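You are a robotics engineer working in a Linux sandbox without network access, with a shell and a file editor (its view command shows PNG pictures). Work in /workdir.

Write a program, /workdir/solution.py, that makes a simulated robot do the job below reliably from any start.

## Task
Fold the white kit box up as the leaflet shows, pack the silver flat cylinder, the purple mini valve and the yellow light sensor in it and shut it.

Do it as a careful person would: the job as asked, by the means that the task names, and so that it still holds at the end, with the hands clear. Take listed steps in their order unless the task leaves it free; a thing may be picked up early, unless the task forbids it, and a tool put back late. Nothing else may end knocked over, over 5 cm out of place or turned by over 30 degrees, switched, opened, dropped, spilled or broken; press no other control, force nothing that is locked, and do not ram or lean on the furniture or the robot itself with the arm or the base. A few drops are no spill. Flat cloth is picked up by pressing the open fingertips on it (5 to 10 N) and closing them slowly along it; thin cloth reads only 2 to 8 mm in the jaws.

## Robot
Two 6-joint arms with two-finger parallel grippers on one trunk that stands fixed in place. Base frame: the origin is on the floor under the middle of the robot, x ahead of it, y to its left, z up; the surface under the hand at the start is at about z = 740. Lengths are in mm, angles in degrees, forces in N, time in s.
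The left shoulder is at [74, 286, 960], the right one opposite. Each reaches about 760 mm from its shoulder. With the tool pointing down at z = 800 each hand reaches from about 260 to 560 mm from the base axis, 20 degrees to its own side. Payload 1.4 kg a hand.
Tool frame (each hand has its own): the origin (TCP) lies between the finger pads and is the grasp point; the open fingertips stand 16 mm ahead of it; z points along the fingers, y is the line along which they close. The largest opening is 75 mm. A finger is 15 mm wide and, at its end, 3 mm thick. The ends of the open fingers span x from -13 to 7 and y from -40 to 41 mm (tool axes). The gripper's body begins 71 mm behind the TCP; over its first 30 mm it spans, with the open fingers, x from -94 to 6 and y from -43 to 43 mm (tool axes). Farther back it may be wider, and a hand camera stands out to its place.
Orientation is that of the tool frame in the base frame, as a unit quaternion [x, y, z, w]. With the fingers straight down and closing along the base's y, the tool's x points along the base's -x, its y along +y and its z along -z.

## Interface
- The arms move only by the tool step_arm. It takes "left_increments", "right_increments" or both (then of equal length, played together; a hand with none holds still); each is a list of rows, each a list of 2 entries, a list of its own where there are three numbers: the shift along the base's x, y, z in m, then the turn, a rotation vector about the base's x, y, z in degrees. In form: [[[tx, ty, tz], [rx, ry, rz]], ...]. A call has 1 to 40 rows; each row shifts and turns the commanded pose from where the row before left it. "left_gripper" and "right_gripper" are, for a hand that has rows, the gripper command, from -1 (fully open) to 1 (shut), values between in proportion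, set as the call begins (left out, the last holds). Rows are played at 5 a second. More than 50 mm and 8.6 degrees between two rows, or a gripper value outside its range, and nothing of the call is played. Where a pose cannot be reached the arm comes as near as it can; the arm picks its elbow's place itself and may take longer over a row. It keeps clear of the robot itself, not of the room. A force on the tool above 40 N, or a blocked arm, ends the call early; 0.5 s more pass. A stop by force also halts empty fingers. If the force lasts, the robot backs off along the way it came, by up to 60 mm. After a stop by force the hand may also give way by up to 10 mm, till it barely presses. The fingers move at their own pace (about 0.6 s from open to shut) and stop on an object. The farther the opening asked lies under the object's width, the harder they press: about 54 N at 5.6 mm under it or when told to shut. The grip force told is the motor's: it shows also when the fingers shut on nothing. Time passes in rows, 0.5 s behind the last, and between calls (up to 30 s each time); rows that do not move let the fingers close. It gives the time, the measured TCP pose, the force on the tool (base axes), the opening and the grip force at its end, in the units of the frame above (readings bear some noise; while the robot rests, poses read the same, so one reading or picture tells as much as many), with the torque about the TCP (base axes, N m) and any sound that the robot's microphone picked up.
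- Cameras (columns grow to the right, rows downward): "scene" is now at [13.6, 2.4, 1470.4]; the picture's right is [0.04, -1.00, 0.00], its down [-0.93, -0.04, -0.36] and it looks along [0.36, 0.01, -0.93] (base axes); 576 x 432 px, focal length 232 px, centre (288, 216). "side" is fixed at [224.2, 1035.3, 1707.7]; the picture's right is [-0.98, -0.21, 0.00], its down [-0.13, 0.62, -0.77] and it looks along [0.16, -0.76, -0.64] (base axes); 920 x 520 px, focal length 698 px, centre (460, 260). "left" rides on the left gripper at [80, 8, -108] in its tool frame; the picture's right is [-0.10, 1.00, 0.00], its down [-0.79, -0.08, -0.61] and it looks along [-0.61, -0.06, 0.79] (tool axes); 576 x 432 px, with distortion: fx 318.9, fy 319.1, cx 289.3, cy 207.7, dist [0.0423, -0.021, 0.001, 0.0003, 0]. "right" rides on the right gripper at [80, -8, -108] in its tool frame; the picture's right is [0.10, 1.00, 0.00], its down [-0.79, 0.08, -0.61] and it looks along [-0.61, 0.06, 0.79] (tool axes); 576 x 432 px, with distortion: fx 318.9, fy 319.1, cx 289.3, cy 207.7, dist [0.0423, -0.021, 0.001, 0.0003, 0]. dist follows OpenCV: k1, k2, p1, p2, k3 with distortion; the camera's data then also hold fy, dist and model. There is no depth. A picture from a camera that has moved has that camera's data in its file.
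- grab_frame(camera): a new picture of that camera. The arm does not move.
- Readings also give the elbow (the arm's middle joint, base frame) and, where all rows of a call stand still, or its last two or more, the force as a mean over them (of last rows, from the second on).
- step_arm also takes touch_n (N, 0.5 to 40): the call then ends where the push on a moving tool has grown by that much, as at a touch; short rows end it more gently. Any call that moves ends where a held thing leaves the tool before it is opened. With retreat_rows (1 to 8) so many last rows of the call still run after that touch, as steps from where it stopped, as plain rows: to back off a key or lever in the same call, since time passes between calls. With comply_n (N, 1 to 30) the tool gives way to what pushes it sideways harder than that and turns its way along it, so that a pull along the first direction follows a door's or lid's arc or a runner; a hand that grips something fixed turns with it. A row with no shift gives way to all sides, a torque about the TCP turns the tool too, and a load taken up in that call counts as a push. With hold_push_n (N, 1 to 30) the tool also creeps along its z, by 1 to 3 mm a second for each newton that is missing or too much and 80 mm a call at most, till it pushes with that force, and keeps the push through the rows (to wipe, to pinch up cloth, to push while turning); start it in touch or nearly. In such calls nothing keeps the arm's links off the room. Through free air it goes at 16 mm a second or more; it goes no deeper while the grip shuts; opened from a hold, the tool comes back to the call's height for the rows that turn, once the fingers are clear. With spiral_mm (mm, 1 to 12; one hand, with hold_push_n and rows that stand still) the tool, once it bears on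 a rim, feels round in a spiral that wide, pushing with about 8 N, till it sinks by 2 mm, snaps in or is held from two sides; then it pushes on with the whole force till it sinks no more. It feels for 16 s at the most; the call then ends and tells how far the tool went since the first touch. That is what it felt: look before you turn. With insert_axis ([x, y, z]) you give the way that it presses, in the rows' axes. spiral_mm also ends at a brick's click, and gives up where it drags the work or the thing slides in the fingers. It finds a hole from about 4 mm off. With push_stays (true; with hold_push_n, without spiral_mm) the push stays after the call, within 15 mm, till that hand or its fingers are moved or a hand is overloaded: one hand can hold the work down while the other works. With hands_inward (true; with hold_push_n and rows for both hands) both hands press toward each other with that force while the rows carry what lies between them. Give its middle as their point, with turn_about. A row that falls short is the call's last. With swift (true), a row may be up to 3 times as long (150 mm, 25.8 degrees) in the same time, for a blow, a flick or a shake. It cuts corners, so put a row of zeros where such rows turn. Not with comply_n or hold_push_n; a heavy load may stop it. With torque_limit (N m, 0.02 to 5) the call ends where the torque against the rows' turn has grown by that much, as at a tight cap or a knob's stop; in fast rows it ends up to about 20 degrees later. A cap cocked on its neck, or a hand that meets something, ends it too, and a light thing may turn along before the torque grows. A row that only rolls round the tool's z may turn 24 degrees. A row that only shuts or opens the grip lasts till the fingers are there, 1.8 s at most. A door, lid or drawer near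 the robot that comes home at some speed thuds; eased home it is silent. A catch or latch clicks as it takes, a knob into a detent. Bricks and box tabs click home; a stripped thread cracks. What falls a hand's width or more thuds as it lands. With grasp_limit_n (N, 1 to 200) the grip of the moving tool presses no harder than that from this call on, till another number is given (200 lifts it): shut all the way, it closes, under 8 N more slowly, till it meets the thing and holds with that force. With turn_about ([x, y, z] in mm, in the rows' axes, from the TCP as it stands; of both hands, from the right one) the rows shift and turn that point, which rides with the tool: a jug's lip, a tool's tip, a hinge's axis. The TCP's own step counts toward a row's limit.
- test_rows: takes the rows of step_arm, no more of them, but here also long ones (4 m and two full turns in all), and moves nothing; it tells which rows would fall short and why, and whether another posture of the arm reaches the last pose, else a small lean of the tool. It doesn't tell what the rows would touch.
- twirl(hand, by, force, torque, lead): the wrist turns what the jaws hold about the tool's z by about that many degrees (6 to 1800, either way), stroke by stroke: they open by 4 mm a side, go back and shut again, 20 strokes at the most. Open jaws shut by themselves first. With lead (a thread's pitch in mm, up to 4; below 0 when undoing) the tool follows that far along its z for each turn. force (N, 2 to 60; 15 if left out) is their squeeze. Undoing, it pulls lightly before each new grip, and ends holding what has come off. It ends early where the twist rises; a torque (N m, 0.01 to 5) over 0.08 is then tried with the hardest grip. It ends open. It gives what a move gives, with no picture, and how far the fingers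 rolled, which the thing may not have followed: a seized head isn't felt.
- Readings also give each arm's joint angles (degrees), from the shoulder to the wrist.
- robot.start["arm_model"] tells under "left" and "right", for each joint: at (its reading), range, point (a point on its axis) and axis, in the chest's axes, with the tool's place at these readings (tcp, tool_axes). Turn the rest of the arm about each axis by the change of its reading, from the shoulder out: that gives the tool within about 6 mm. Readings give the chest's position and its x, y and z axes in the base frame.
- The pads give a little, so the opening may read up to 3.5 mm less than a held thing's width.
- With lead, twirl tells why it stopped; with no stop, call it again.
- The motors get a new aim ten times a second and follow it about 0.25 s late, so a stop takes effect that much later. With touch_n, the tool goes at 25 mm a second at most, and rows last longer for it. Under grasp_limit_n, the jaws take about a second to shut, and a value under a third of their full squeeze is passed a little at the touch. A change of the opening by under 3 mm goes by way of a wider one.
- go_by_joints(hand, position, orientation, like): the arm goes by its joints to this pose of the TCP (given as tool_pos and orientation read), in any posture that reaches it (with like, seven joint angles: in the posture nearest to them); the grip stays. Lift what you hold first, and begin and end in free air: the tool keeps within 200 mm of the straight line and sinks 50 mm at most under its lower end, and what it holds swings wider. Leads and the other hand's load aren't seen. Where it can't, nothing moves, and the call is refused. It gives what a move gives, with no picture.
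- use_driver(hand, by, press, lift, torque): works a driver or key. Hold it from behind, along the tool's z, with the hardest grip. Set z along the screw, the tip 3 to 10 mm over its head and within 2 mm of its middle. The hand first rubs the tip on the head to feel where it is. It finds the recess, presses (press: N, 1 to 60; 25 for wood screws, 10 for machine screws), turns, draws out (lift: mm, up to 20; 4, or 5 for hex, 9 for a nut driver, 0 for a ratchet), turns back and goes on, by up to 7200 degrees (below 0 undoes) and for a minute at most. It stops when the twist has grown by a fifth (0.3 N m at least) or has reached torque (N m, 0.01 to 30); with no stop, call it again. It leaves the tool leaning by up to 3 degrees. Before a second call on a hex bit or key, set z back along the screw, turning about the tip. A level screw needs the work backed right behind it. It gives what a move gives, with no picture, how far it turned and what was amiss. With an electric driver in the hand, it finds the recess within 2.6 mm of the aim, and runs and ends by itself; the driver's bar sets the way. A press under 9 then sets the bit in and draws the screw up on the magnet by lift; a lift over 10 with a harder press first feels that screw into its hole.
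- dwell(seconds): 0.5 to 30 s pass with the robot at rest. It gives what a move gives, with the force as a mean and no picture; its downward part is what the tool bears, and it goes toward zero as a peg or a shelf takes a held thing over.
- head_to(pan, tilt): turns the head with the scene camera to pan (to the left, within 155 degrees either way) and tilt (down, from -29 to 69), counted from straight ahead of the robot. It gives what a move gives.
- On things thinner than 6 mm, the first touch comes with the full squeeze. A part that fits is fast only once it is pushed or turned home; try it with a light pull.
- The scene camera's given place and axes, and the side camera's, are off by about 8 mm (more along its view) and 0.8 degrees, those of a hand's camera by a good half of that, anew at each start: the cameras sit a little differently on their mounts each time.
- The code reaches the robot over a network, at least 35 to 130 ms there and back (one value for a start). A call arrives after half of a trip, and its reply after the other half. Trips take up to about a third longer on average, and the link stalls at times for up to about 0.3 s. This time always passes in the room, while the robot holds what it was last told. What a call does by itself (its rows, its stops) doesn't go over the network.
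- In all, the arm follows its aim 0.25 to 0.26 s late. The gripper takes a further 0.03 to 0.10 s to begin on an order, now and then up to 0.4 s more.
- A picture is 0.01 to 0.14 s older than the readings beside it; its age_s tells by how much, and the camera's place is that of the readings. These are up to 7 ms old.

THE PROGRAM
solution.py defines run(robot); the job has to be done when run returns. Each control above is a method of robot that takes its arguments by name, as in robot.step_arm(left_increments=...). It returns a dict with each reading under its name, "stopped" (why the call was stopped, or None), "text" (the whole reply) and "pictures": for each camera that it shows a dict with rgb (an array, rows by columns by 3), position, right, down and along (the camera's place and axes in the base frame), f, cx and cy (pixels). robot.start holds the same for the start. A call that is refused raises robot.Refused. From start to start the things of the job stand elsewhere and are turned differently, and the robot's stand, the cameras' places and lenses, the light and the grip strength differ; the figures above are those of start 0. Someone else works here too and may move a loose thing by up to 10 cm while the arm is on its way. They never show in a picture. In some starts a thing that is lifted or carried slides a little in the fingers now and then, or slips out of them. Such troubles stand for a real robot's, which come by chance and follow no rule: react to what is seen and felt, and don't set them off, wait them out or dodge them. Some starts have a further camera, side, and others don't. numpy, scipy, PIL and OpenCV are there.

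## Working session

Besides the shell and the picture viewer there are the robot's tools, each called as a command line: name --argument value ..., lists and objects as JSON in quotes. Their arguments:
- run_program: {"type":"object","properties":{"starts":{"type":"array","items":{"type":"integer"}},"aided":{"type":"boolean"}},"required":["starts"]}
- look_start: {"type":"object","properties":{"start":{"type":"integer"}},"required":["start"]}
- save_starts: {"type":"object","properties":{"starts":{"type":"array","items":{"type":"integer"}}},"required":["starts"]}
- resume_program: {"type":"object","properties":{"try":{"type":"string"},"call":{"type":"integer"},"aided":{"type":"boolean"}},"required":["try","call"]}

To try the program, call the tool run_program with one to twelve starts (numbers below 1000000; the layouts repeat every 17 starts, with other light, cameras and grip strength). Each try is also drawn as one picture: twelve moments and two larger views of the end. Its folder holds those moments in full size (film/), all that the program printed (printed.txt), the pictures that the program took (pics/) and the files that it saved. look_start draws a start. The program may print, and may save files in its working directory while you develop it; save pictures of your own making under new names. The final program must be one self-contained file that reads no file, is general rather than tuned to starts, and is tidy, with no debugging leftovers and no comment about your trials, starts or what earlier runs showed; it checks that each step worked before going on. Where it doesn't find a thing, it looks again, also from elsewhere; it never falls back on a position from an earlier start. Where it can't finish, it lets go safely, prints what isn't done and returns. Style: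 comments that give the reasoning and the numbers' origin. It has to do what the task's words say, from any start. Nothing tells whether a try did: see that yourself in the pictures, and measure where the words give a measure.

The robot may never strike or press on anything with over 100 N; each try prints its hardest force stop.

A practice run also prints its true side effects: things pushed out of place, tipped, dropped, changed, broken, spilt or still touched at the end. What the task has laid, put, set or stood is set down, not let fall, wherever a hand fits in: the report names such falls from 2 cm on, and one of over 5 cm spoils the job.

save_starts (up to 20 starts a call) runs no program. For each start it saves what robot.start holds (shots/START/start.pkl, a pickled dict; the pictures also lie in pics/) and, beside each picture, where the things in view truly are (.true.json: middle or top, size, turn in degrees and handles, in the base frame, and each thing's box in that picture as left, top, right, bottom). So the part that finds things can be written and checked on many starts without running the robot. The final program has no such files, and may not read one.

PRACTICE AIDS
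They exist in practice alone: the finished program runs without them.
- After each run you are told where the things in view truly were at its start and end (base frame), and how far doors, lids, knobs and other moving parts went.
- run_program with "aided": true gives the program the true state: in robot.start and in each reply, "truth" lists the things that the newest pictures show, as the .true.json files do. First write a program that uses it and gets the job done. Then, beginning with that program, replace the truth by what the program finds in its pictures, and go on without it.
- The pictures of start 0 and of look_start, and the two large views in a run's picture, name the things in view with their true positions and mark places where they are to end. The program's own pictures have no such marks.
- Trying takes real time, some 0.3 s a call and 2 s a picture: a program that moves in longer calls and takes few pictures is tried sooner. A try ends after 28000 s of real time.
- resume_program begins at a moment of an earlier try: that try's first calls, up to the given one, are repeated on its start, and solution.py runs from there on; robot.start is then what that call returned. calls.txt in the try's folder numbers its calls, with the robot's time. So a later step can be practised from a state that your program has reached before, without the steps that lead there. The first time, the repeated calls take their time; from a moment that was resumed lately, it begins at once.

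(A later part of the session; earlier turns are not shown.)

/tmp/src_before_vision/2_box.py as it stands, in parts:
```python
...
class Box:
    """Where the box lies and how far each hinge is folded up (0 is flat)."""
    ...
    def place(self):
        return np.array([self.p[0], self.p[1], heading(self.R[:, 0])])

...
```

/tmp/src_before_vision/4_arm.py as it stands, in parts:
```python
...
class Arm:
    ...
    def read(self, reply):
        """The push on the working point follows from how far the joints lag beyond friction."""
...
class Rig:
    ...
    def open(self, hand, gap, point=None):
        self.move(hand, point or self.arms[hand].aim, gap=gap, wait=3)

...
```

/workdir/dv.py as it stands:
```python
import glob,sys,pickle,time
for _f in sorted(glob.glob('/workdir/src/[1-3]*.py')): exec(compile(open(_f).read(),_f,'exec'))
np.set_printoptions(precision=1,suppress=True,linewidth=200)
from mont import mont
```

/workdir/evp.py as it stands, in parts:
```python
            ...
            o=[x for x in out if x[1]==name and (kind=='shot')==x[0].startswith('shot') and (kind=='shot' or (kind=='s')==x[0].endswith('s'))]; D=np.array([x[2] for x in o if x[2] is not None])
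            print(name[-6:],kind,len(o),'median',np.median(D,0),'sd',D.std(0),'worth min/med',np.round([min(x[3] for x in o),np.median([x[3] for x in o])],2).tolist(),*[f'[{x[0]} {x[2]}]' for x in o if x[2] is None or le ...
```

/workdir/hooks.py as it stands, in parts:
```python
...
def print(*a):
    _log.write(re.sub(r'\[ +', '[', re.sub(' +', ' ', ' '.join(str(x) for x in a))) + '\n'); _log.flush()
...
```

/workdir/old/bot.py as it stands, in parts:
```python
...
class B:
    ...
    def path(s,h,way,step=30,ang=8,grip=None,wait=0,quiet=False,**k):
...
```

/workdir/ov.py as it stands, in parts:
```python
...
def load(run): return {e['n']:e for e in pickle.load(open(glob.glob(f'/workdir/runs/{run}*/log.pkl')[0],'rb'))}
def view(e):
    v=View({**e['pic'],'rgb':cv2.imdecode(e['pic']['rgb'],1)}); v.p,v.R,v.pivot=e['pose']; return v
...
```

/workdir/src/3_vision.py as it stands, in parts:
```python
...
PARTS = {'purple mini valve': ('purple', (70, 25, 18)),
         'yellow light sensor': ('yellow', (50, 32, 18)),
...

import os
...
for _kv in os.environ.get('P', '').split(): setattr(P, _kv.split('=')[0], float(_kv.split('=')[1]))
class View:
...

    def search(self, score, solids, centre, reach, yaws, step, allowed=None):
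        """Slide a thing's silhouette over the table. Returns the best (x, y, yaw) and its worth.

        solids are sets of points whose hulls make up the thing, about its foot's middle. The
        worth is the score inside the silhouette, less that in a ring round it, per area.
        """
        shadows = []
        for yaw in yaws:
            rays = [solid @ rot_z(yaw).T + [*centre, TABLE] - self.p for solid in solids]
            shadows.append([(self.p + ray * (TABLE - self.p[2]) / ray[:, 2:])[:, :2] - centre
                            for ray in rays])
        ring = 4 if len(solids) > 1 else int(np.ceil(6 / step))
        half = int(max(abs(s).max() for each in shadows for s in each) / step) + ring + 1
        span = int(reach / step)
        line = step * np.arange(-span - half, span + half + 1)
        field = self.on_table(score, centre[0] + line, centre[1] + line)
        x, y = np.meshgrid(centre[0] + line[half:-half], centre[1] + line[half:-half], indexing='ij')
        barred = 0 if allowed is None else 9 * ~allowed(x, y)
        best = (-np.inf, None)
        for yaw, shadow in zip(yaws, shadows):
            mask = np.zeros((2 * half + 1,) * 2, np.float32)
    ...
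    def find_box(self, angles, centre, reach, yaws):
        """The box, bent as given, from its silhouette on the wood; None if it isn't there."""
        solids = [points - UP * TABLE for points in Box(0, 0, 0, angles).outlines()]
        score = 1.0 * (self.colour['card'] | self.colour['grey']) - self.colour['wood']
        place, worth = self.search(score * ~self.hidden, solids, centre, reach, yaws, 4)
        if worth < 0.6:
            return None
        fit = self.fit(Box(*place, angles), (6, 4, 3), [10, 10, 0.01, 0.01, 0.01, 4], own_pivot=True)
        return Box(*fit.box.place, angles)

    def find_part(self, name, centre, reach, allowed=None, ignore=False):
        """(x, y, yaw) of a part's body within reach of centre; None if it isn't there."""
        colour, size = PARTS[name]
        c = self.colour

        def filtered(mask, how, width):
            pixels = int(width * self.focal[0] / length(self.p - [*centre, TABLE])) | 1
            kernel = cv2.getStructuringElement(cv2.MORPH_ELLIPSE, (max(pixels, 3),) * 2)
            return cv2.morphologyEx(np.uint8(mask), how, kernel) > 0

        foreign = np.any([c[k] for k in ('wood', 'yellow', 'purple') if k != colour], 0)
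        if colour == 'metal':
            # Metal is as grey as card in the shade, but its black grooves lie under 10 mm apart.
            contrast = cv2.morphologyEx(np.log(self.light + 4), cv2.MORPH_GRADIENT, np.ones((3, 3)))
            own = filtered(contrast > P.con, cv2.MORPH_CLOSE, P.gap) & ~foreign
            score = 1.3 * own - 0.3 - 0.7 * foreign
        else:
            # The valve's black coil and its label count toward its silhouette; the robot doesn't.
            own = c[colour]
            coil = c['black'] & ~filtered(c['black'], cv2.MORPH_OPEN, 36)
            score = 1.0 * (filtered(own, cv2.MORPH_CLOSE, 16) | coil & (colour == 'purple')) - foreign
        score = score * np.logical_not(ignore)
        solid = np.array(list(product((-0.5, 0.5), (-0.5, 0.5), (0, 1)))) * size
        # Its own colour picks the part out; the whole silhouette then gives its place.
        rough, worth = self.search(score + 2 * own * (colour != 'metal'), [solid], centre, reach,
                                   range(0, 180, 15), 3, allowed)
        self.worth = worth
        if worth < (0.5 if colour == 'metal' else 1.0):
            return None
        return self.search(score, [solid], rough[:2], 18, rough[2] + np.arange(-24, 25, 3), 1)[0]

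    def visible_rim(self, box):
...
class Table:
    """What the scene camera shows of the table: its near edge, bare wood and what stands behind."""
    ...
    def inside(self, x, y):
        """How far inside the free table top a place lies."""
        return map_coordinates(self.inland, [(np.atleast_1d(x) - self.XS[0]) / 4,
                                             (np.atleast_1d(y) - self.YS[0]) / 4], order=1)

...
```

View /workdir/v/a.png

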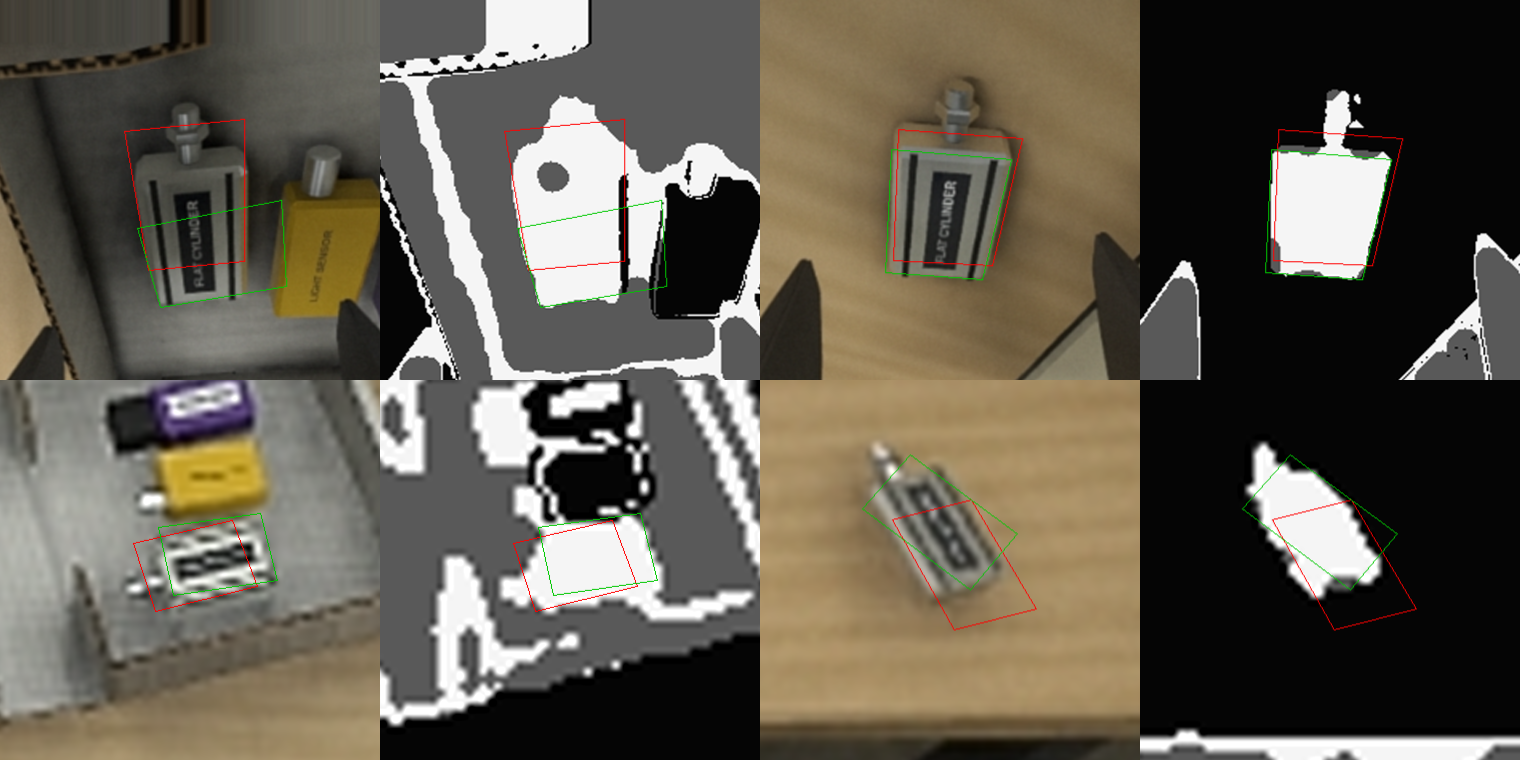

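```bash
cd /workdir; python3 - <<'E'
def sub(f,a,b,n=1):
    s=open(f).read(); assert s.count(a)>=1,(f,a); open(f,'w').write(s.replace(a,b) if n==0 else s.replace(a,b,n))
f='src/3_vision.py'
sub(f,'''            score = 1.3 * own - 0.3 - 0.7 * foreign
''','''            score = rough_score = 1.3 * own - 0.3 - 0.7 * foreign
            # The cylinder's sides mirror the table, so only its top and its rod are seen.
            solids = [block((-long / 2, long / 2), (-wide / 2, wide / 2), (high - 2, high)),
                      block((long / 2, long / 2 + 18), (-4, 4), (6, 14))]
''')
sub(f,'''(colour == 'purple')) - foreign
        score = score * np.logical_not(ignore)
        solid = np.array(list(product((-0.5, 0.5), (-0.5, 0.5), (0, 1)))) * size
        # Its own colour picks the part out; the whole silhouette then gives its place.
        rough, worth = self.search(score + 2 * own * (colour != 'metal'), [solid], centre, reach,
                                   range(0, 180, 15), 3, allowed)
        self.worth = worth
        if worth < (0.5 if colour == 'metal' else 1.0):
            return None
        return self.search(score, [solid], rough[:2], 18, rough[2] + np.arange(-24, 25, 3), 1)[0]
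''','''(colour == 'purple')) - foreign
            rough_score = score / 5 + 0.8 * own
            solids = [block((-long / 2, long / 2), (-wide / 2, wide / 2), (0, high))]
        heed = np.logical_not(ignore)
        rough, worth = self.search(rough_score * heed, solids, centre, reach,
                                   range(0, 180 * len(solids), 15), 3, 6, allowed)
        self.worth = worth
        if worth < (0.5 if colour == 'metal' else 0.28):
            return None
        return self.search(score * heed, solids, rough[:2], 18, rough[2] + np.arange(-24, 25, 3), 1, 6)[0]
''')
sub(f,"        colour, size = PARTS[name]\n        c = self.colour\n","        colour, (long, wide, high) = PARTS[name]\n        c = self.colour\n")
sub(f,"def search(self, score, solids, centre, reach, yaws, step, allowed=None):","def search(self, score, solids, centre, reach, yaws, step, ring, allowed=None):")
sub(f,"        ring = 4 if len(solids) > 1 else int(np.ceil(6 / step))\n","        ring = int(np.ceil(ring / step))\n")
sub(f,"solids, centre, reach, yaws, 4)","solids, centre, reach, yaws, 4, 16)")
sub(f,"import os\nclass P:","def block(xs, ys, zs):\n    return np.array(list(product(xs, ys, zs)), float)\n\n\nimport os\nclass P:")
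sub('evp.py',"np.round([min(x[3] for x in o),np.median([x[3] for x in o])],2).tolist()","'%.2f %.2f'%(min(x[3] for x in o if x[2] is not None),np.median([x[3] for x in o]))")
E
export OMP_NUM_THREADS=1; python3 evp.py; P="con=0.3 gap=8" python3 evp.py | tail -3
cat > /tmp/e.py <<'E'
import sys; sys.path.insert(0,'/workdir')
from ov import *
# worth of the best false cylinder: bar the true one's neighbourhood
for run in ('062_start9','062_start11','055_start9'):
  for n,e in load(run).items():
    if e['cam']=='scene' and ('pack' in e['tag'] or 'clear' in e['tag']) and n<545:
        v=view(e); tb=Table(v,Box(*e['box'][0])); o=[]
        for name in PARTS:
            t=e['truth'][name.split()[-1]]; p=v.find_part(name,np.array([450.,0]),750,lambda x,y:(tb.inside(x,y)>5)&(np.hypot(x-t[0],y-t[1])>55)); w=v.worth
            v.find_part(name,np.array(t[:2],float),30); o.append(f'{name[-5:]} true {v.worth:.2f} false {w:.2f} {p}')
        print(run,n,*o)
E
python3 /tmp/e.py
```

```text
 valve shot 17 median [-5.6 -1.   0.5] sd [6.  9.1 2.9] worth min/med 0.35 0.42 [shot5 None] [shot6 None] [shot8 None]
 valve s 14 median [-4.6 -2.5  0. ] sd [ 7.5 10.9  2.6] worth min/med 0.47 0.56
 valve h 5 median [-1.   0.3  1. ] sd [2.9 3.8 1.9] worth min/med 0.51 0.59
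sensor shot 17 median [-6.4  5.7 -1.5] sd [9.2 8.1 4.4] worth min/med 0.55 0.80 [shot4 None] [shot15 [-34.    0.8  -7. ]]
sensor s 14 median [-8.5  0.3 -2.5] sd [9.5 5.1 7.4] worth min/med 0.60 0.86
sensor h 7 median [ 2.5  1.7 -1. ] sd [6.6 2.7 1.9] worth min/med 0.76 0.92
linder shot 17 median [-4.7  3.4 -1. ] sd [ 9.  20.8 20. ] worth min/med 0.73 1.18 [shot0 None] [shot3 [ 15.8  71.8 -80. ]]
linder s 14 median [-18.5   2.8  -1. ] sd [7. 6. 3.] worth min/med 0.93 1.27
linder h 7 median [-5.5  6.9 -1. ] sd [5.  2.8 2.6] worth min/med 0.75 1.22
linder shot 17 median [-3.7  4.1 -1. ] sd [ 8.6 20.8 22.2] worth min/med 0.66 1.05 [shot0 None] [shot3 [ 14.8  71.7 -80. ]] [shot8 [  1. -23.  38.]]
linder s 14 median [-17.8   2.7   2. ] sd [7.1 5.7 3.6] worth min/med 0.97 1.19
linder h 7 median [-5.8  5.8 -1. ] sd [4.9 2.7 2.6] worth min/med 0.78 1.08
062_start9 25 valve true 0.59 false 0.26 None ensor true 0.84 false 0.08 None inder true 1.24 false 0.56 [ 355. -552.  303.]
062_start9 50 valve true 0.59 false 0.26 None ensor true 0.82 false 0.18 None inder true 1.23 false 0.56 [ 357. -557.  120.]
062_start9 72 valve true 0.59 false 0.27 None ensor true 0.82 false 0.18 None inder true 1.23 false 0.56 [ 357. -557.  117.]
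062_start9 467 valve true 0.61 false 0.09 None ensor true 0.85 false 0.09 None inder true 1.22 false 0.70 [ 453. -170.  213.]
062_start9 493 valve true 0.54 false 0.14 None ensor true 0.86 false 0.09 None inder true 1.23 false 0.76 [ 517. -157.    0.]
062_start9 516 valve true 0.55 false 0.15 None ensor true 0.60 false 0.09 None inder true 1.21 false 0.73 [ 371. -191.   27.]
062_start9 544 valve true 0.52 false 0.15 None ensor true 0.63 false 0.05 None inder true 0.91 false 0.76 [ 371. -192.   30.]
062_start11 28 valve true 0.50 false 0.07 None ensor true 0.84 false 0.09 None inder true 1.27 false 0.61 [426. 312. 120.]
062_start11 47 valve true 0.48 false 0.10 None ensor true 0.84 false 0.09 None inder true 1.28 false 0.56 [385. 497.  39.]
055_start9 25 valve true 0.61 false 0.25 None ensor true 0.85 false 0.08 None inder true 1.22 false 0.55 [561. -92.  84.]
055_start9 46 valve true 0.60 false 0.26 None ensor true 0.83 false 0.19 None inder true 1.22 false 0.57 [ 356. -556.  117.]
055_start9 70 valve true 0.59 false 0.25 None ensor true 0.84 false 0.19 None inder true 1.26 false 0.56 [ 357. -556.  117.]
```

```bash
cd /workdir; ls; wc -l src/*.py hooks.py; cat build
```

```text
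__pycache__
arm.py
build
calib_outline.py
cam.py
common.py
crop.py
dev.py
dry.py
dv.py
e.py
e_ears.py
errfit.py
errfit2.py
ev.py
evp.py
hingefit.py
hooks.py
kin.py
last
lg
meet.py
meetfit.py
meetfit2.py
mk
model.py
mont.py
old
ov.py
pics
runs
shots
sm
solution.py
src
start0
steps.py
sweep.py
t.py
t2.py
t3.py
t4.py
v
vis.py
   160 src/1_geometry.py
   147 src/2_box.py
   281 src/3_vision.py
   358 src/4_arm.py
   281 src/5_bench.py
   236 src/6_parts.py
   626 src/7_fold.py
   135 hooks.py
  2224 total
#!/bin/bash
# build [dev [stop_at [run_dir step]]]
cd /workdir
if [ "$1" != dev ]; then cat src/[1-9]*.py > solution.py
else ( cat src/[1-9]*.py | sed 's/^def run(robot):/def _run(robot, job):/; /^    job = Job(robot)$/d'; cat hooks.py; echo "STOP_AT = ${2:-99}"; [ -n "$X" ] && cat $X
  if [ -n "$3" ]; then echo "RESUME = '$(base64 -w0 runs/$3/ck_$4.pkl)'"; grep -m1 "^STEP $4 " runs/$3/log.txt >&2; else echo "RESUME = None"; fi ) > solution.py
fi
python3 -m py_compile solution.py && python3 -m pyflakes solution.py 2>/dev/null | head
```

```bash
cd /workdir; cat src/1_geometry.py src/2_box.py
```

```text
"""Fold the white kit box from its flat blank, pack three parts in it and shut it.

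The arms are soft and read their pose some degrees wrong, so the program first calibrates them on
the blank, whose outline is known. It slides the blank to where both hands reach it well and
follows the leaflet: sides, ears, front wall, inner wall, back wall and lid, wings and flap; then
it packs and shuts. One hand pins the card while the other folds. Card springs back by about half,
so a crease that has to stay is folded well past its place and held there. Each step is checked
with a camera, the jaws or the microphone, and is begun anew if it has not worked.

Units are mm, degrees and N. A pose is a place p and a matrix R whose columns are the axes.
"""
import copy
from functools import lru_cache
from itertools import product

import cv2
import numpy as np
from scipy.ndimage import label, map_coordinates, median_filter, minimum_filter1d
from scipy.optimize import least_squares
from scipy.spatial.transform import Rotation

TABLE = 740.0                       # height of the table top
SIDE = {'left': 1, 'right': -1}     # sign of y on each hand's side
OTHER = {'left': 'right', 'right': 'left'}
UP = np.array([0.0, 0.0, 1.0])
ZERO = np.zeros(3)


class Setback(Exception):
    """A move was stopped or something was not seen: the step has to be begun anew."""


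# ---------------------------------------------------------------------------------------------
# Rotations and the arms' kinematics
# ---------------------------------------------------------------------------------------------

def rotation(vector):
    return cv2.Rodrigues(np.radians(np.asarray(vector, float)))[0]


def rotation_vector(R):
    return np.degrees(Rotation.from_matrix(R).as_rotvec())


def rot_x(angle):
    return rotation([angle, 0, 0])


def rot_y(angle):
    return rotation([0, angle, 0])


def rot_z(angle):
    return rotation([0, 0, angle])


def sin(angle):
    return np.sin(np.radians(angle))


def cos(angle):
    return np.cos(np.radians(angle))


def heading(vector):
    return np.degrees(np.arctan2(vector[1], vector[0]))


def wrap(angle, period=360):
    return (angle + period / 2) % period - period / 2


def length(vector):
    return np.linalg.norm(vector, axis=-1)


DOWN = np.diag([-1.0, 1.0, -1.0])   # fingers straight down, closing along y
TIP = 16.0                          # the fingertips stand this far ahead of the TCP
WRIST = np.array([-44, 0, -166.3])  # where the wrist's last two axes meet, in tool axes


def tool(toward, tilt=0, roll=0):
    """Tool axes with the fingers leaning by tilt toward a heading; the camera trails at roll 0."""
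    return rot_z(toward) @ rot_y(-tilt) @ DOWN @ rot_z(roll)


# Links and joint ranges are those of robot.start["arm_model"], without its third joint, which
# never moves. The elbow is kept from its last 20 degrees, where the arm is all but straight.
JOINT_RANGE = np.array([[-148, 173], [-88, 118], [20, 175], [-88, 88], [2, 178], [-118, 118]])


def shoulder(hand):
    return np.array([60.0, 300.0 * SIDE[hand], 960.0])


def forward(hand, q):
    """The TCP's place, its axes and the Jacobian (mm and radians) at joint angles q."""
    s = SIDE[hand]
    chain = (([0, 0, -s], q[0], [20, 0, 0]), ([0, 1, 0], q[1], [0, 0, 264]),
             ([0, 1, 0], q[2] - 90, [245, 0, 60]), ([0, 1, 0], q[3], [74, 0, 0]),
             ([0, 0, s], q[4] - 90, [0, 0, 0]), ([-s, 0, 0], q[5], [166.3, 0, -44]))
    p, R, axes, pivots = shoulder(hand), np.eye(3), [], []
    for axis, angle, link in chain:
        axes.append(R @ axis)
        pivots.append(p)
        R = R @ rotation(np.array(axis) * angle)
        p = p + R @ link
    jacobian = np.vstack([np.cross(axes, p - np.array(pivots)).T, np.transpose(axes)])
    return p, R @ [[0, 0, 1], [0, 1, 0], [-1, 0, 0]], jacobian


def inverse(hand, p, R):
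    """Joint angles for a pose of the TCP, elbow up; None beyond the arm's reach."""
    s, x, z = SIDE[hand], R[:, 0], R[:, 2]
    wrist = p + R @ WRIST - shoulder(hand)
    out = rot_z(heading(wrist))[:, 0]
    pitch = np.degrees(np.arctan2(-z[2], z @ out))
    yaw = np.degrees(np.arcsin(np.clip(z @ np.cross(UP, out), -1, 1)))
    r, h = wrist @ out - 20 - 74 * cos(pitch), wrist[2] + 74 * sin(pitch)
    upper, fore, span = 264.0, np.hypot(245, 60), np.hypot(r, h)
    if not upper - fore < span < upper + fore:
        return None
    elbow = np.degrees(np.arccos((upper**2 + fore**2 - span**2) / (2 * upper * fore)))
    rise = heading([r, h]) + np.degrees(np.arccos((upper**2 + span**2 - fore**2)
                                                  / (2 * upper * span)))
    slope = rise - 180 + elbow - heading([245, 60])
    unrolled = -(out * sin(pitch) + UP * cos(pitch))
    roll = heading([unrolled @ x, np.cross(unrolled, x) @ z])
    return np.array([-s * heading(wrist), 90 - rise, rise - slope, pitch + slope,
                     90 + s * yaw, -s * roll])


def joint_room(hand, p, R, point=(0, 0, TIP)):
    """Degrees left to the nearest joint limit with that point of the tool at p; < 0 out of reach."""
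    q = inverse(hand, p - R @ point, R)
    return -99.0 if q is None else min((q - JOINT_RANGE[:, 0]).min(), (JOINT_RANGE[:, 1] - q).min())


@lru_cache(maxsize=None)
def hand_points(gap):
    """Points 13 mm apart or less on the hand's outside, in tool axes, without the fingers' ends.

    A finger is a triangular plate that is straight on the camera's side and thickens toward its
    root; its measures are from the hand camera's pictures, the body's from the task's text.
    """
    points = []
    for z in np.arange(-8, -70, -12):
        back = np.interp(-z, [1, 22, 39, 49, 54], [-20, -40, -60, -80, -105])
        outer = gap / 2 + np.interp(-z, [0, 20, 38, 54], [8, 15, 22, 30])
        points += [(x, y, z) for x in np.linspace(back, 6.5, int(-back / 13) + 3)
                   for y in (-outer, -gap / 2, gap / 2, outer)]
    points += [(x, y, z) for x in np.linspace(-94, 6, 9) for y in np.linspace(-43, 43, 8)
               for z in (-71, -86, -101)]
    points += [(-44 + 32 * cos(a), 32 * sin(a), z) for a in range(0, 360, 24)
               for z in range(-113, -200, -13)]
    points += [(x, y, z) for x in (20, 33, 46, 59, 70, 80, 91, 102) for y in (-24, -12, 0, 12, 24)
               for z in ((-98, -110, -120, -130) if x >= 70 else (-120,))]
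    return np.array(points, float)


# ---------------------------------------------------------------------------------------------
# The box: flat panels on hinges
# ---------------------------------------------------------------------------------------------
# The box's axes start in the middle of its floor: v runs toward the lid and u across, away from
# the robot. Names with + lie at +u. The outline was measured in hand-camera pictures of the blank.

CARD = 3.0      # the card's thickness; the hinges lie in its middle plane


def make_panels():
    """name: (parent, outline in the flat blank, a point on the hinge, direction away from it)"""
    def both(half):
        return half + [(-u, v) for u, v in half[::-1]]

    panels = {
        'base': (None, both([(91.5, -81.5), (91.5, 81.5)]), (0, 0), (0, 1)),
        'back': ('base', both([(92, 81.5), (92, 129.7)]), (0, 81.5), (0, 1)),
        'lid': ('back', both([(87.8, 129.7), (87.8, 282.5)]), (0, 129.7), (0, 1)),
        'flap': ('lid', both([(83, 282.5), (71, 323.5)]), (0, 282.5), (0, 1)),
        'front': ('base', both([(92.3, -129.6), (92.3, -81.5)]), (0, -81.5), (0, -1)),
        'top': ('front', both([(88, -136.3), (88, -129.6)]), (0, -129.6), (0, -1)),
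        'inner': ('top', both([(28, -182.8), (30, -185.8), (60, -185.8), (62, -182.8),
                               (86, -182.8), (88, -136.3)]), (0, -136.3), (0, -1))}
    side = [(91.5, -78.2), (140, -78.2), (140, 78.2), (91.5, 78.2)]
    front_ear = [(95, -138.7), (128, -138.7), (138, -118.7), (138, -78.2), (95, -78.2)]
    back_ear = [(95, 78.2), (138, 78.2), (138, 113.7), (128, 134.1), (95, 134.1)]
    wing = [(87, 136.2), (96.4, 138.3), (107, 146.7), (118, 161.7), (127.6, 180.4),
            (127.6, 261.4), (87, 277.5)]
    for s in (1, -1):
        for kind, parent, outline, hinge, way in (
                ('side', 'base', side, (91.5 * s, 0), (s, 0)),
                ('front ear', named('side', s), front_ear, (0, -78.2), (0, -1)),
                ('back ear', named('side', s), back_ear, (0, 78.2), (0, 1)),
                ('wing', 'lid', wing, (87 * s, 0), (s, 0))):
            panels[named(kind, s)] = (parent, [(s * u, v) for u, v in outline][::s], hinge, way)
    return panels


def named(kind, s):
    return kind + ('+' if s > 0 else '-')


PANELS = make_panels()
NAMES = list(PANELS)


def make_rim():
    """Points every 4 mm round each panel and both slots, on both faces of the card.

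    Returns their places, their outward directions, their faces (+-1), their panels' numbers and
    the numbers of the panels beyond (-1 where the card is cut).
    """
    loops = [(name, PANELS[name][1]) for name in NAMES]
    loops += [('base', [(u, -73.2), (u + 36, -73.2), (u + 36, -77.7), (u, -77.7)])
              for u in (27, -63)]
    rows = []
    for name, loop in loops:
        loop = np.array(loop, float)
        for a, b in zip(loop, np.roll(loop, -1, 0)):
            size = length(b - a)
            if size < 6:
                continue
            out = np.array([b[1] - a[1], a[0] - b[0]]) / size
            for t in np.linspace(2.5 / size, 1 - 2.5 / size, max(2, int(size / 4))):
                x = a + t * (b - a)
                beyond = [i for i, other in enumerate(NAMES) if other != name and cv2.pointPolygonTest(
                    np.float32(PANELS[other][1]), tuple(x + 1.2 * out), False) > 0] + [-1]
                rows += [(*x, face * CARD / 2, *out, 0, face, NAMES.index(name), beyond[0])
                         for face in (1, -1)]
    rows = np.array(rows)
    return rows[:, :3], rows[:, 3:6], rows[:, 6], rows[:, 7].astype(int), rows[:, 8].astype(int)


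def make_hull(outline):
    """The outward normals and offsets of an outline's convex hull."""
    corners = cv2.convexHull(np.float32(outline))[:, 0]
    sides = np.roll(corners, -1, 0) - corners
    normals = np.c_[sides[:, 1], -sides[:, 0]] / length(sides)[:, None]
    return normals, (normals * corners).sum(1)


RIM_AT, RIM_OUT, RIM_FACE, RIM_PANEL, RIM_BEYOND = make_rim()
HULLS = [make_hull(PANELS[name][1]) for name in NAMES]


class Box:
    """Where the box lies and how far each hinge is folded up (0 is flat)."""

    def __init__(self, x, y, yaw, angle=None):
        self.p, self.R = np.array([x, y, TABLE + CARD / 2]), rot_z(yaw)
        self.angle = dict(angle or dict.fromkeys(NAMES, 0.0))

    @property
    def place(self):
        return np.array([self.p[0], self.p[1], heading(self.R[:, 0])])

    def bent(self, angles):
        box = copy.copy(self)
        box.angle = {**self.angle, **angles}
        return box

    def moved(self, change, pivot, hinges=()):
        """Shifted by change[:3], turned by change[3:6] about pivot, and bent by the rest."""
        box = self.bent({name: self.angle[name] + a for name, a in zip(hinges, change[6:])})
        turn = rotation(change[3:6])
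        box.p, box.R = pivot + turn @ (self.p - pivot) + change[:3], turn @ self.R
        return box

    def frames(self):
        """For each panel, the R and p that take points of the flat blank to the room."""
        frames = {None: (self.R, self.p)}
        for name, (parent, _, (u, v), (du, dv)) in PANELS.items():
            R, p = frames[parent]
            turned = R @ rotation(np.array([dv, -du, 0]) * self.angle[name])
            frames[name] = (turned, p + (R - turned) @ [u, v, 0])
        return tuple(np.array([frames[name][k] for name in NAMES]) for k in (0, 1))

    def spot(self, name, point):
        """Where a point of the flat blank is now, and its panel's axes."""
        R, p = (each[NAMES.index(name)] for each in self.frames())
        return p + R @ point, R

    def rim(self, numbers):
        R, p = (each[RIM_PANEL[numbers]] for each in self.frames())
        return np.einsum('nij,nj->ni', R, RIM_AT[numbers]) + p

    def outlines(self):
        return [np.c_[PANELS[name][1], np.zeros(len(PANELS[name][1]))] @ R.T + p
                for name, R, p in zip(NAMES, *self.frames())]

    def distance(self, points):
        """About how near the points come to the card."""
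        nearest = np.inf
        for R, p, (normals, offsets) in zip(*self.frames(), HULLS):
            local = (points - p) @ R
            beside = np.maximum((local[:, :2] @ normals.T - offsets).max(1), 0)
            nearest = min(nearest, np.hypot(beside, local[:, 2]).min())
        return nearest - CARD / 2

    def at(self, point, R=DOWN, force=ZERO):
        """A way point given in the box's axes, with its height counted from the table."""
        return self.p + self.R @ (point - UP * CARD / 2), self.R @ R, self.R @ force

    def local(self, p):
        return (p - self.p) @ self.R + UP * CARD / 2
```

```bash
cd /workdir; cat src/3_vision.py
```

```text
# ---------------------------------------------------------------------------------------------
# Pictures
# ---------------------------------------------------------------------------------------------

# name: (colour class, length, width and height of the part's body, without rod or plug)
PARTS = {'purple mini valve': ('purple', (70, 25, 18)),
         'yellow light sensor': ('yellow', (50, 32, 18)),
         'silver flat cylinder': ('metal', (50, 36, 19))}


def block(xs, ys, zs):
    return np.array(list(product(xs, ys, zs)), float)


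import os
class P: con, gap = 0.2, 10; face, cut, k, sat, thr, c = 0.12, 0.2, 0.5, 0.2, 0.05, 0.35
for _kv in os.environ.get('P', '').split(): setattr(P, _kv.split('=')[0], float(_kv.split('=')[1]))
class View:
    """One picture with its camera."""

    def __init__(self, picture):
        self.p = np.array(picture['position'], float)
        u, _, vt = np.linalg.svd(np.transpose([picture[k] for k in ('right', 'down', 'along')]))
        self.R = u @ vt
        self.pivot = self.p         # the point about which the camera's axes are uncertain
        self.focal = np.array([picture['f'], picture.get('fy', picture['f'])], float)
        self.centre = np.array([picture['cx'], picture['cy']], float)
        self.distortion = np.array(picture.get('dist', np.zeros(5)), float)
        rgb = cv2.GaussianBlur(np.float32(picture['rgb']), (0, 0), 0.7)
        self.light = rgb.max(2)
        # Blue less some red is high on the card and low on wood and on the card's brown cuts.
        self.white = (rgb[..., 2] - P.k * rgb[..., 0]) / (cv2.blur(self.light, (11, 11)) + 20)
        # The grippers and the robot's plate are broad black patches; a cut edge is a thin one.
        black = np.uint8(self.light < 0.36 * np.percentile(self.light, 95))
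        broad = cv2.morphologyEx(black, cv2.MORPH_OPEN, np.ones((9, 9), np.uint8))
        self.hidden = cv2.dilate(broad, np.ones((7, 7), np.uint8)) > 0
        self.colour = self.classify(np.log(rgb + 4))

    @staticmethod
    def classify(log_rgb):
        """Colour classes, from log ratios to the table's wood, which takes out light and cast.

        Against the wood, blue over green reads +0.27 on card and metal, +0.7 on the valve and
        -1.0 on the sensor; the card is 0.24 brighter.
        """
        red, green, blue = np.moveaxis(log_rgb, 2, 0)
        red, blue = red - green, blue - green
        wood = (abs(red - 0.15) < 0.12) & (abs(blue + 0.36) < 0.17) & (green > 4.2)
        if wood.sum() > 500:
            red, green, blue = (each - np.median(each[wood]) for each in (red, green, blue))
        else:
            red, green, blue = red - 0.13, green - 5.1, blue + 0.32
        purple = (blue > 0.48) & (red > -0.08)
        neutral = (blue > 0.13) & ~purple
        return {'wood': (abs(blue + 0.03) < 0.16) & (abs(red) < 0.15) & (green > -0.8),
                'yellow': blue < -0.45, 'purple': purple,
                'card': neutral & (green > -0.2), 'grey': neutral & (green <= -0.2),
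                'black': green < -0.8}

    def project(self, points):
        X = (points - self.p) @ self.R
        depth = np.maximum(X[..., 2], 1e-3)
        x, y = X[..., 0] / depth, X[..., 1] / depth
        r = np.minimum(x * x + y * y, 2.5)
        k1, k2, p1, p2, k3 = self.distortion
        radial = 1 + r * (k1 + r * (k2 + r * k3))
        return self.centre + self.focal * np.stack(
            [x * radial + 2 * p1 * x * y + p2 * (r + 2 * x * x),
             y * radial + p1 * (r + 2 * y * y) + 2 * p2 * x * y], -1)

    def on_table(self, image, xs, ys):
        """The image as it falls on the table top: rows are xs, columns ys."""
        x, y = np.meshgrid(xs, ys, indexing='ij')
        pixels = np.float32(np.clip(self.project(np.dstack([x, y, 0 * x + TABLE])), -9, 9999))
        return cv2.remap(np.float32(image), pixels[..., 0], pixels[..., 1], cv2.INTER_LINEAR)

    def search(self, score, solids, centre, reach, yaws, step, ring, allowed=None):
        """Slide a thing's silhouette over the table. Returns the best (x, y, yaw) and its worth.

        solids are sets of points whose hulls make up the thing, about its foot's middle. The
        worth is the score inside the silhouette, less that in a ring round it, per area.
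        """
        shadows = []
        for yaw in yaws:
            rays = [solid @ rot_z(yaw).T + [*centre, TABLE] - self.p for solid in solids]
            shadows.append([(self.p + ray * (TABLE - self.p[2]) / ray[:, 2:])[:, :2] - centre
                            for ray in rays])
        ring = int(np.ceil(ring / step))
        half = int(max(abs(s).max() for each in shadows for s in each) / step) + ring + 1
        span = int(reach / step)
        line = step * np.arange(-span - half, span + half + 1)
        field = self.on_table(score, centre[0] + line, centre[1] + line)
        x, y = np.meshgrid(centre[0] + line[half:-half], centre[1] + line[half:-half], indexing='ij')
        barred = 0 if allowed is None else 9 * ~allowed(x, y)
        best = (-np.inf, None)
        for yaw, shadow in zip(yaws, shadows):
            mask = np.zeros((2 * half + 1,) * 2, np.float32)
            for points in shadow:
                corners = np.int32(np.round(16 * (points[:, ::-1] / step + half)))
                cv2.fillConvexPoly(mask, cv2.convexHull(corners), 1, shift=4)
            template = 2 * mask - cv2.dilate(mask, np.ones((2 * ring + 1,) * 2, np.uint8))
            worth = cv2.matchTemplate(field, template, cv2.TM_CCORR) / mask.sum() - barred
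            k = np.unravel_index(worth.argmax(), worth.shape)
            if worth[k] > best[0]:
                best = (worth[k], np.array([x[k], y[k], yaw]))
        return best[1], best[0]

    def find_box(self, angles, centre, reach, yaws):
        """The box, bent as given, from its silhouette on the wood; None if it isn't there."""
        solids = [points - UP * TABLE for points in Box(0, 0, 0, angles).outlines()]
        score = 1.0 * (self.colour['card'] | self.colour['grey']) - self.colour['wood']
        place, worth = self.search(score * ~self.hidden, solids, centre, reach, yaws, 4, 16)
        if worth < 0.6:
            return None
        fit = self.fit(Box(*place, angles), (6, 4, 3), [10, 10, 0.01, 0.01, 0.01, 4], own_pivot=True)
        return Box(*fit.box.place, angles)

    def find_part(self, name, centre, reach, allowed=None, ignore=False):
        """(x, y, yaw) of a part's body within reach of centre; None if it isn't there."""
        colour, (long, wide, high) = PARTS[name]
        c = self.colour

        def filtered(mask, how, width):
            pixels = int(width * self.focal[0] / length(self.p - [*centre, TABLE])) | 1
            kernel = cv2.getStructuringElement(cv2.MORPH_ELLIPSE, (max(pixels, 3),) * 2)
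            return cv2.morphologyEx(np.uint8(mask), how, kernel) > 0

        foreign = np.any([c[k] for k in ('wood', 'yellow', 'purple') if k != colour], 0)
        if colour == 'metal':
            # Metal is as grey as card in the shade, but its black grooves lie under 10 mm apart.
            contrast = cv2.morphologyEx(np.log(self.light + 4), cv2.MORPH_GRADIENT, np.ones((3, 3)))
            own = filtered(contrast > P.con, cv2.MORPH_CLOSE, P.gap) & ~foreign
            score = rough_score = 1.3 * own - 0.3 - 0.7 * foreign
            # The cylinder's sides mirror the table, so only its top and its rod are seen.
            solids = [block((-long / 2, long / 2), (-wide / 2, wide / 2), (high - 2, high)),
                      block((long / 2, long / 2 + 18), (-4, 4), (6, 14))]
        else:
            # The valve's black coil and its label count toward its silhouette; the robot doesn't.
            own = c[colour]
            coil = c['black'] & ~filtered(c['black'], cv2.MORPH_OPEN, 36)
            score = 1.0 * (filtered(own, cv2.MORPH_CLOSE, 16) | coil & (colour == 'purple')) - foreign
            rough_score = score / 5 + 0.8 * own
            solids = [block((-long / 2, long / 2), (-wide / 2, wide / 2), (0, high))]
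        heed = np.logical_not(ignore)
        rough, worth = self.search(rough_score * heed, solids, centre, reach,
                                   range(0, 180 * len(solids), 15), 3, 6, allowed)
        self.worth = worth
        if worth < (0.5 if colour == 'metal' else 0.28):
            return None
        return self.search(score * heed, solids, rough[:2], 18, rough[2] + np.arange(-24, 25, 3), 1, 6)[0]

    def visible_rim(self, box):
        """The rim points at which this camera should see white end: their numbers, their pixels
        and normals that point away from the white."""
        R, p = box.frames()
        points = box.rim(np.arange(len(RIM_AT)))
        rays = (self.p - points) / length(self.p - points)[:, None]
        up = R[RIM_PANEL, :, 2] * RIM_FACE[:, None]
        out = np.einsum('nij,nj->ni', R[RIM_PANEL], RIM_OUT)
        face = (up * rays).sum(1) > P.face
        cut = (RIM_BEYOND < 0) & ((out * rays).sum(1) > P.cut)
        # A crease shows as an edge only where the panel beyond it is turned away.
        ends = (RIM_BEYOND < 0) | ((R[RIM_BEYOND, :, 2] * rays).sum(1) * RIM_FACE < 0)
        pixels = self.project(points)
        inside = ((pixels > 3) & (pixels < np.array(self.light.shape[::-1]) - 4)).all(1)
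        seen = np.nonzero((face & ends | cut) & inside & ((points - self.p) @ self.R[:, 2] > 40))[0]
        seen = seen[~self.hidden[tuple(np.int32(pixels[seen, ::-1].T + 0.5))]]
        covered, backed = np.zeros((2, len(seen)), bool)
        for i, (normals, offsets) in enumerate(HULLS):
            a, b = (self.p - p[i]) @ R[i], (points[seen] - p[i]) @ R[i]
            share = a[2] / (a[2] - b[:, 2] + 1e-9)
            hit = a[:2] + (b[:, :2] - a[:2]) * share[:, None]
            meets = ((hit @ normals.T - offsets).max(1) < 1) & (RIM_PANEL[seen] != i) & (share > 0)
            covered |= meets & (share < 1)
            backed |= meets & (share > 1) & (RIM_BEYOND[seen] != i)
        # A brown cut stands out against card on either side; a white face against the table.
        seen = seen[~covered & np.where(backed, cut[seen], face[seen])]
        points, pixels, up, out = points[seen], pixels[seen], up[seen], out[seen]
        along = self.project(points + np.cross(up, out)) - pixels
        normal = np.c_[along[:, 1], -along[:, 0]] / (length(along)[:, None] + 1e-9)
        away = self.project(points + np.where(cut[seen, None], -up, out)) - pixels
        return seen, pixels, normal * np.sign((away * normal).sum(1))[:, None]

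    def match(self, box, reach):
        """For each visible rim point, the place within reach pixels where the white ends."""
        numbers, pixels, normals = self.visible_rim(box)
        steps = np.arange(-reach - 1, reach + 1.01, 0.5)
        rays = (pixels[:, None] + steps[None, :, None] * normals[:, None])[..., ::-1].T
        white = map_coordinates(self.white, rays, order=1, cval=np.nan).T
        drop = np.nan_to_num(white[:, :-4] - white[:, 4:])
        drop[map_coordinates(self.hidden, rays, order=0).T[:, 2:-2]] = 0
        steps = steps[2:-2]
        # Among clear edges the nearest is taken rather than the strongest.
        merit = np.minimum(drop, P.sat + drop / 10) * (1 - 0.3 * (steps / reach)**2)
        k = np.clip(merit.argmax(1), 1, len(steps) - 2)
        a, b, c = (drop[np.arange(len(k)), k + d] for d in (-1, 0, 1))
        offset = steps[k] + 0.5 * np.clip(0.5 * (a - c) / np.minimum(a - 2 * b + c, -1e-6), -1, 1)
        found = b > P.thr
        return numbers[found], (pixels + offset[:, None] * normals)[found], normals[found], numbers

    def fit(self, box, reaches, doubt, hinges=(), own_pivot=False):
        """Move and bend the box until its rim lies on the picture's edges.

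        doubt holds the expected errors of the shift, the turn and each hinge.
        """
        pivot = box.p if own_pivot else self.pivot
        change = np.zeros(6 + len(hinges))
        weight = prior = np.diag(1 / np.square(doubt))
        hits = sought = np.zeros(0, int)
        for reach in reaches:
            numbers, pixels, normals, sought = self.match(box.moved(change, pivot, hinges), reach)
            if len(numbers) < 8:
                break

            def misses(trial):
                shown = self.project(box.moved(trial, pivot, hinges).rim(numbers))
                return ((shown - pixels) * normals).sum(1)

            miss, step = misses(change), np.zeros(len(change))
            slope = np.transpose([(misses(change + d) - miss) * 20 for d in np.eye(len(change)) / 20])
            for _ in range(6):      # least squares, reweighted against false matches
                trust = 0.25 / (max(0.5, reach / 5)**2 + (miss + slope @ step)**2)
                weight = slope.T @ (trust[:, None] * slope) + prior
                step = -np.linalg.solve(weight, slope.T @ (trust * miss) + prior @ change)
            change = change + step
            hits = numbers[abs(miss + slope @ step) < 1.2]
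        return Fit(box.moved(change, pivot, hinges), np.linalg.inv(weight), hits, sought)


class Fit:
    """A box fitted to a picture, with the numbers of the rim points sought and found."""

    def __init__(self, box, covariance, hits, sought):
        self.box, self.covariance, self.hits, self.sought = box, covariance, hits, sought
        self.share = len(hits) / max(len(sought), 1)
        self.support = len(hits) - P.c * len(sought)


class Table:
    """What the scene camera shows of the table: its near edge, bare wood and what stands behind."""
    XS, YS = np.arange(120, 1000, 4.0), np.arange(-800, 800, 4.0)

    def __init__(self, view, box):
        wood = view.on_table(view.colour['wood'], self.XS, self.YS) > 0.5
        card = np.zeros(wood.shape, np.uint8)
        for outline in box.outlines():
            corners = (outline[:, 1::-1] - [self.YS[0], self.XS[0]]) / 4
            cv2.fillConvexPoly(card, cv2.convexHull(np.int32(corners + 0.5)), 1)
        # Whatever is smaller than 90 mm one way is a loose part, and the table goes on under it.
        top = cv2.morphologyEx(np.uint8(wood) | card, cv2.MORPH_OPEN, np.ones((3, 3), np.uint8))
        top = cv2.morphologyEx(top, cv2.MORPH_CLOSE, np.ones((15, 15), np.uint8))
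        pieces = label(top)[0]
        self.top = pieces == np.bincount(pieces[card > 0]).argmax()
        first = self.top.argmax(0)
        # The table's front face adds 7 mm of wood. Where the robot's plate hides the near edge,
        # this is the plate's rim, which errs safe.
        self.edge = np.median(self.XS[first[self.top.any(0) & (abs(self.YS) < 420)]]) + 7
        self.top[self.XS < self.edge] = False
        start = np.searchsorted(self.XS, self.edge + 40)
        ends = np.argmin(np.vstack([self.top[start:], np.zeros(len(self.YS), bool)]), 0)
        far = np.where(ends > 10, self.XS[start + ends - 1], 999)
        self.far = minimum_filter1d(median_filter(far, 15), 5)
        self.inland = 4 * cv2.distanceTransform(np.uint8(self.top), cv2.DIST_L2, 5)

    def inside(self, x, y):
        """How far inside the free table top a place lies."""
        return map_coordinates(self.inland, [(np.atleast_1d(x) - self.XS[0]) / 4,
                                             (np.atleast_1d(y) - self.YS[0]) / 4], order=1)

    def clearance(self, points):
        """How near the points come to the leaflet, which leans back 27 degrees, or to the plate.

        The robot's plate reaches to x = 160 between z = 816 and 866; the robot refuses to bring a
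        hand nearer to it than about 20 mm.
        """
        x, y, z = points.T
        leaflet = (np.interp(y, self.YS, self.far) + 0.45 * (z - TABLE) - x).min()
        plate = np.hypot(np.maximum(x - 160, 0), np.maximum(abs(z - 841) - 25, 0))
        return min(leaflet, np.hypot(plate, np.maximum(abs(y) - 435, 0)).min() - 20)
```

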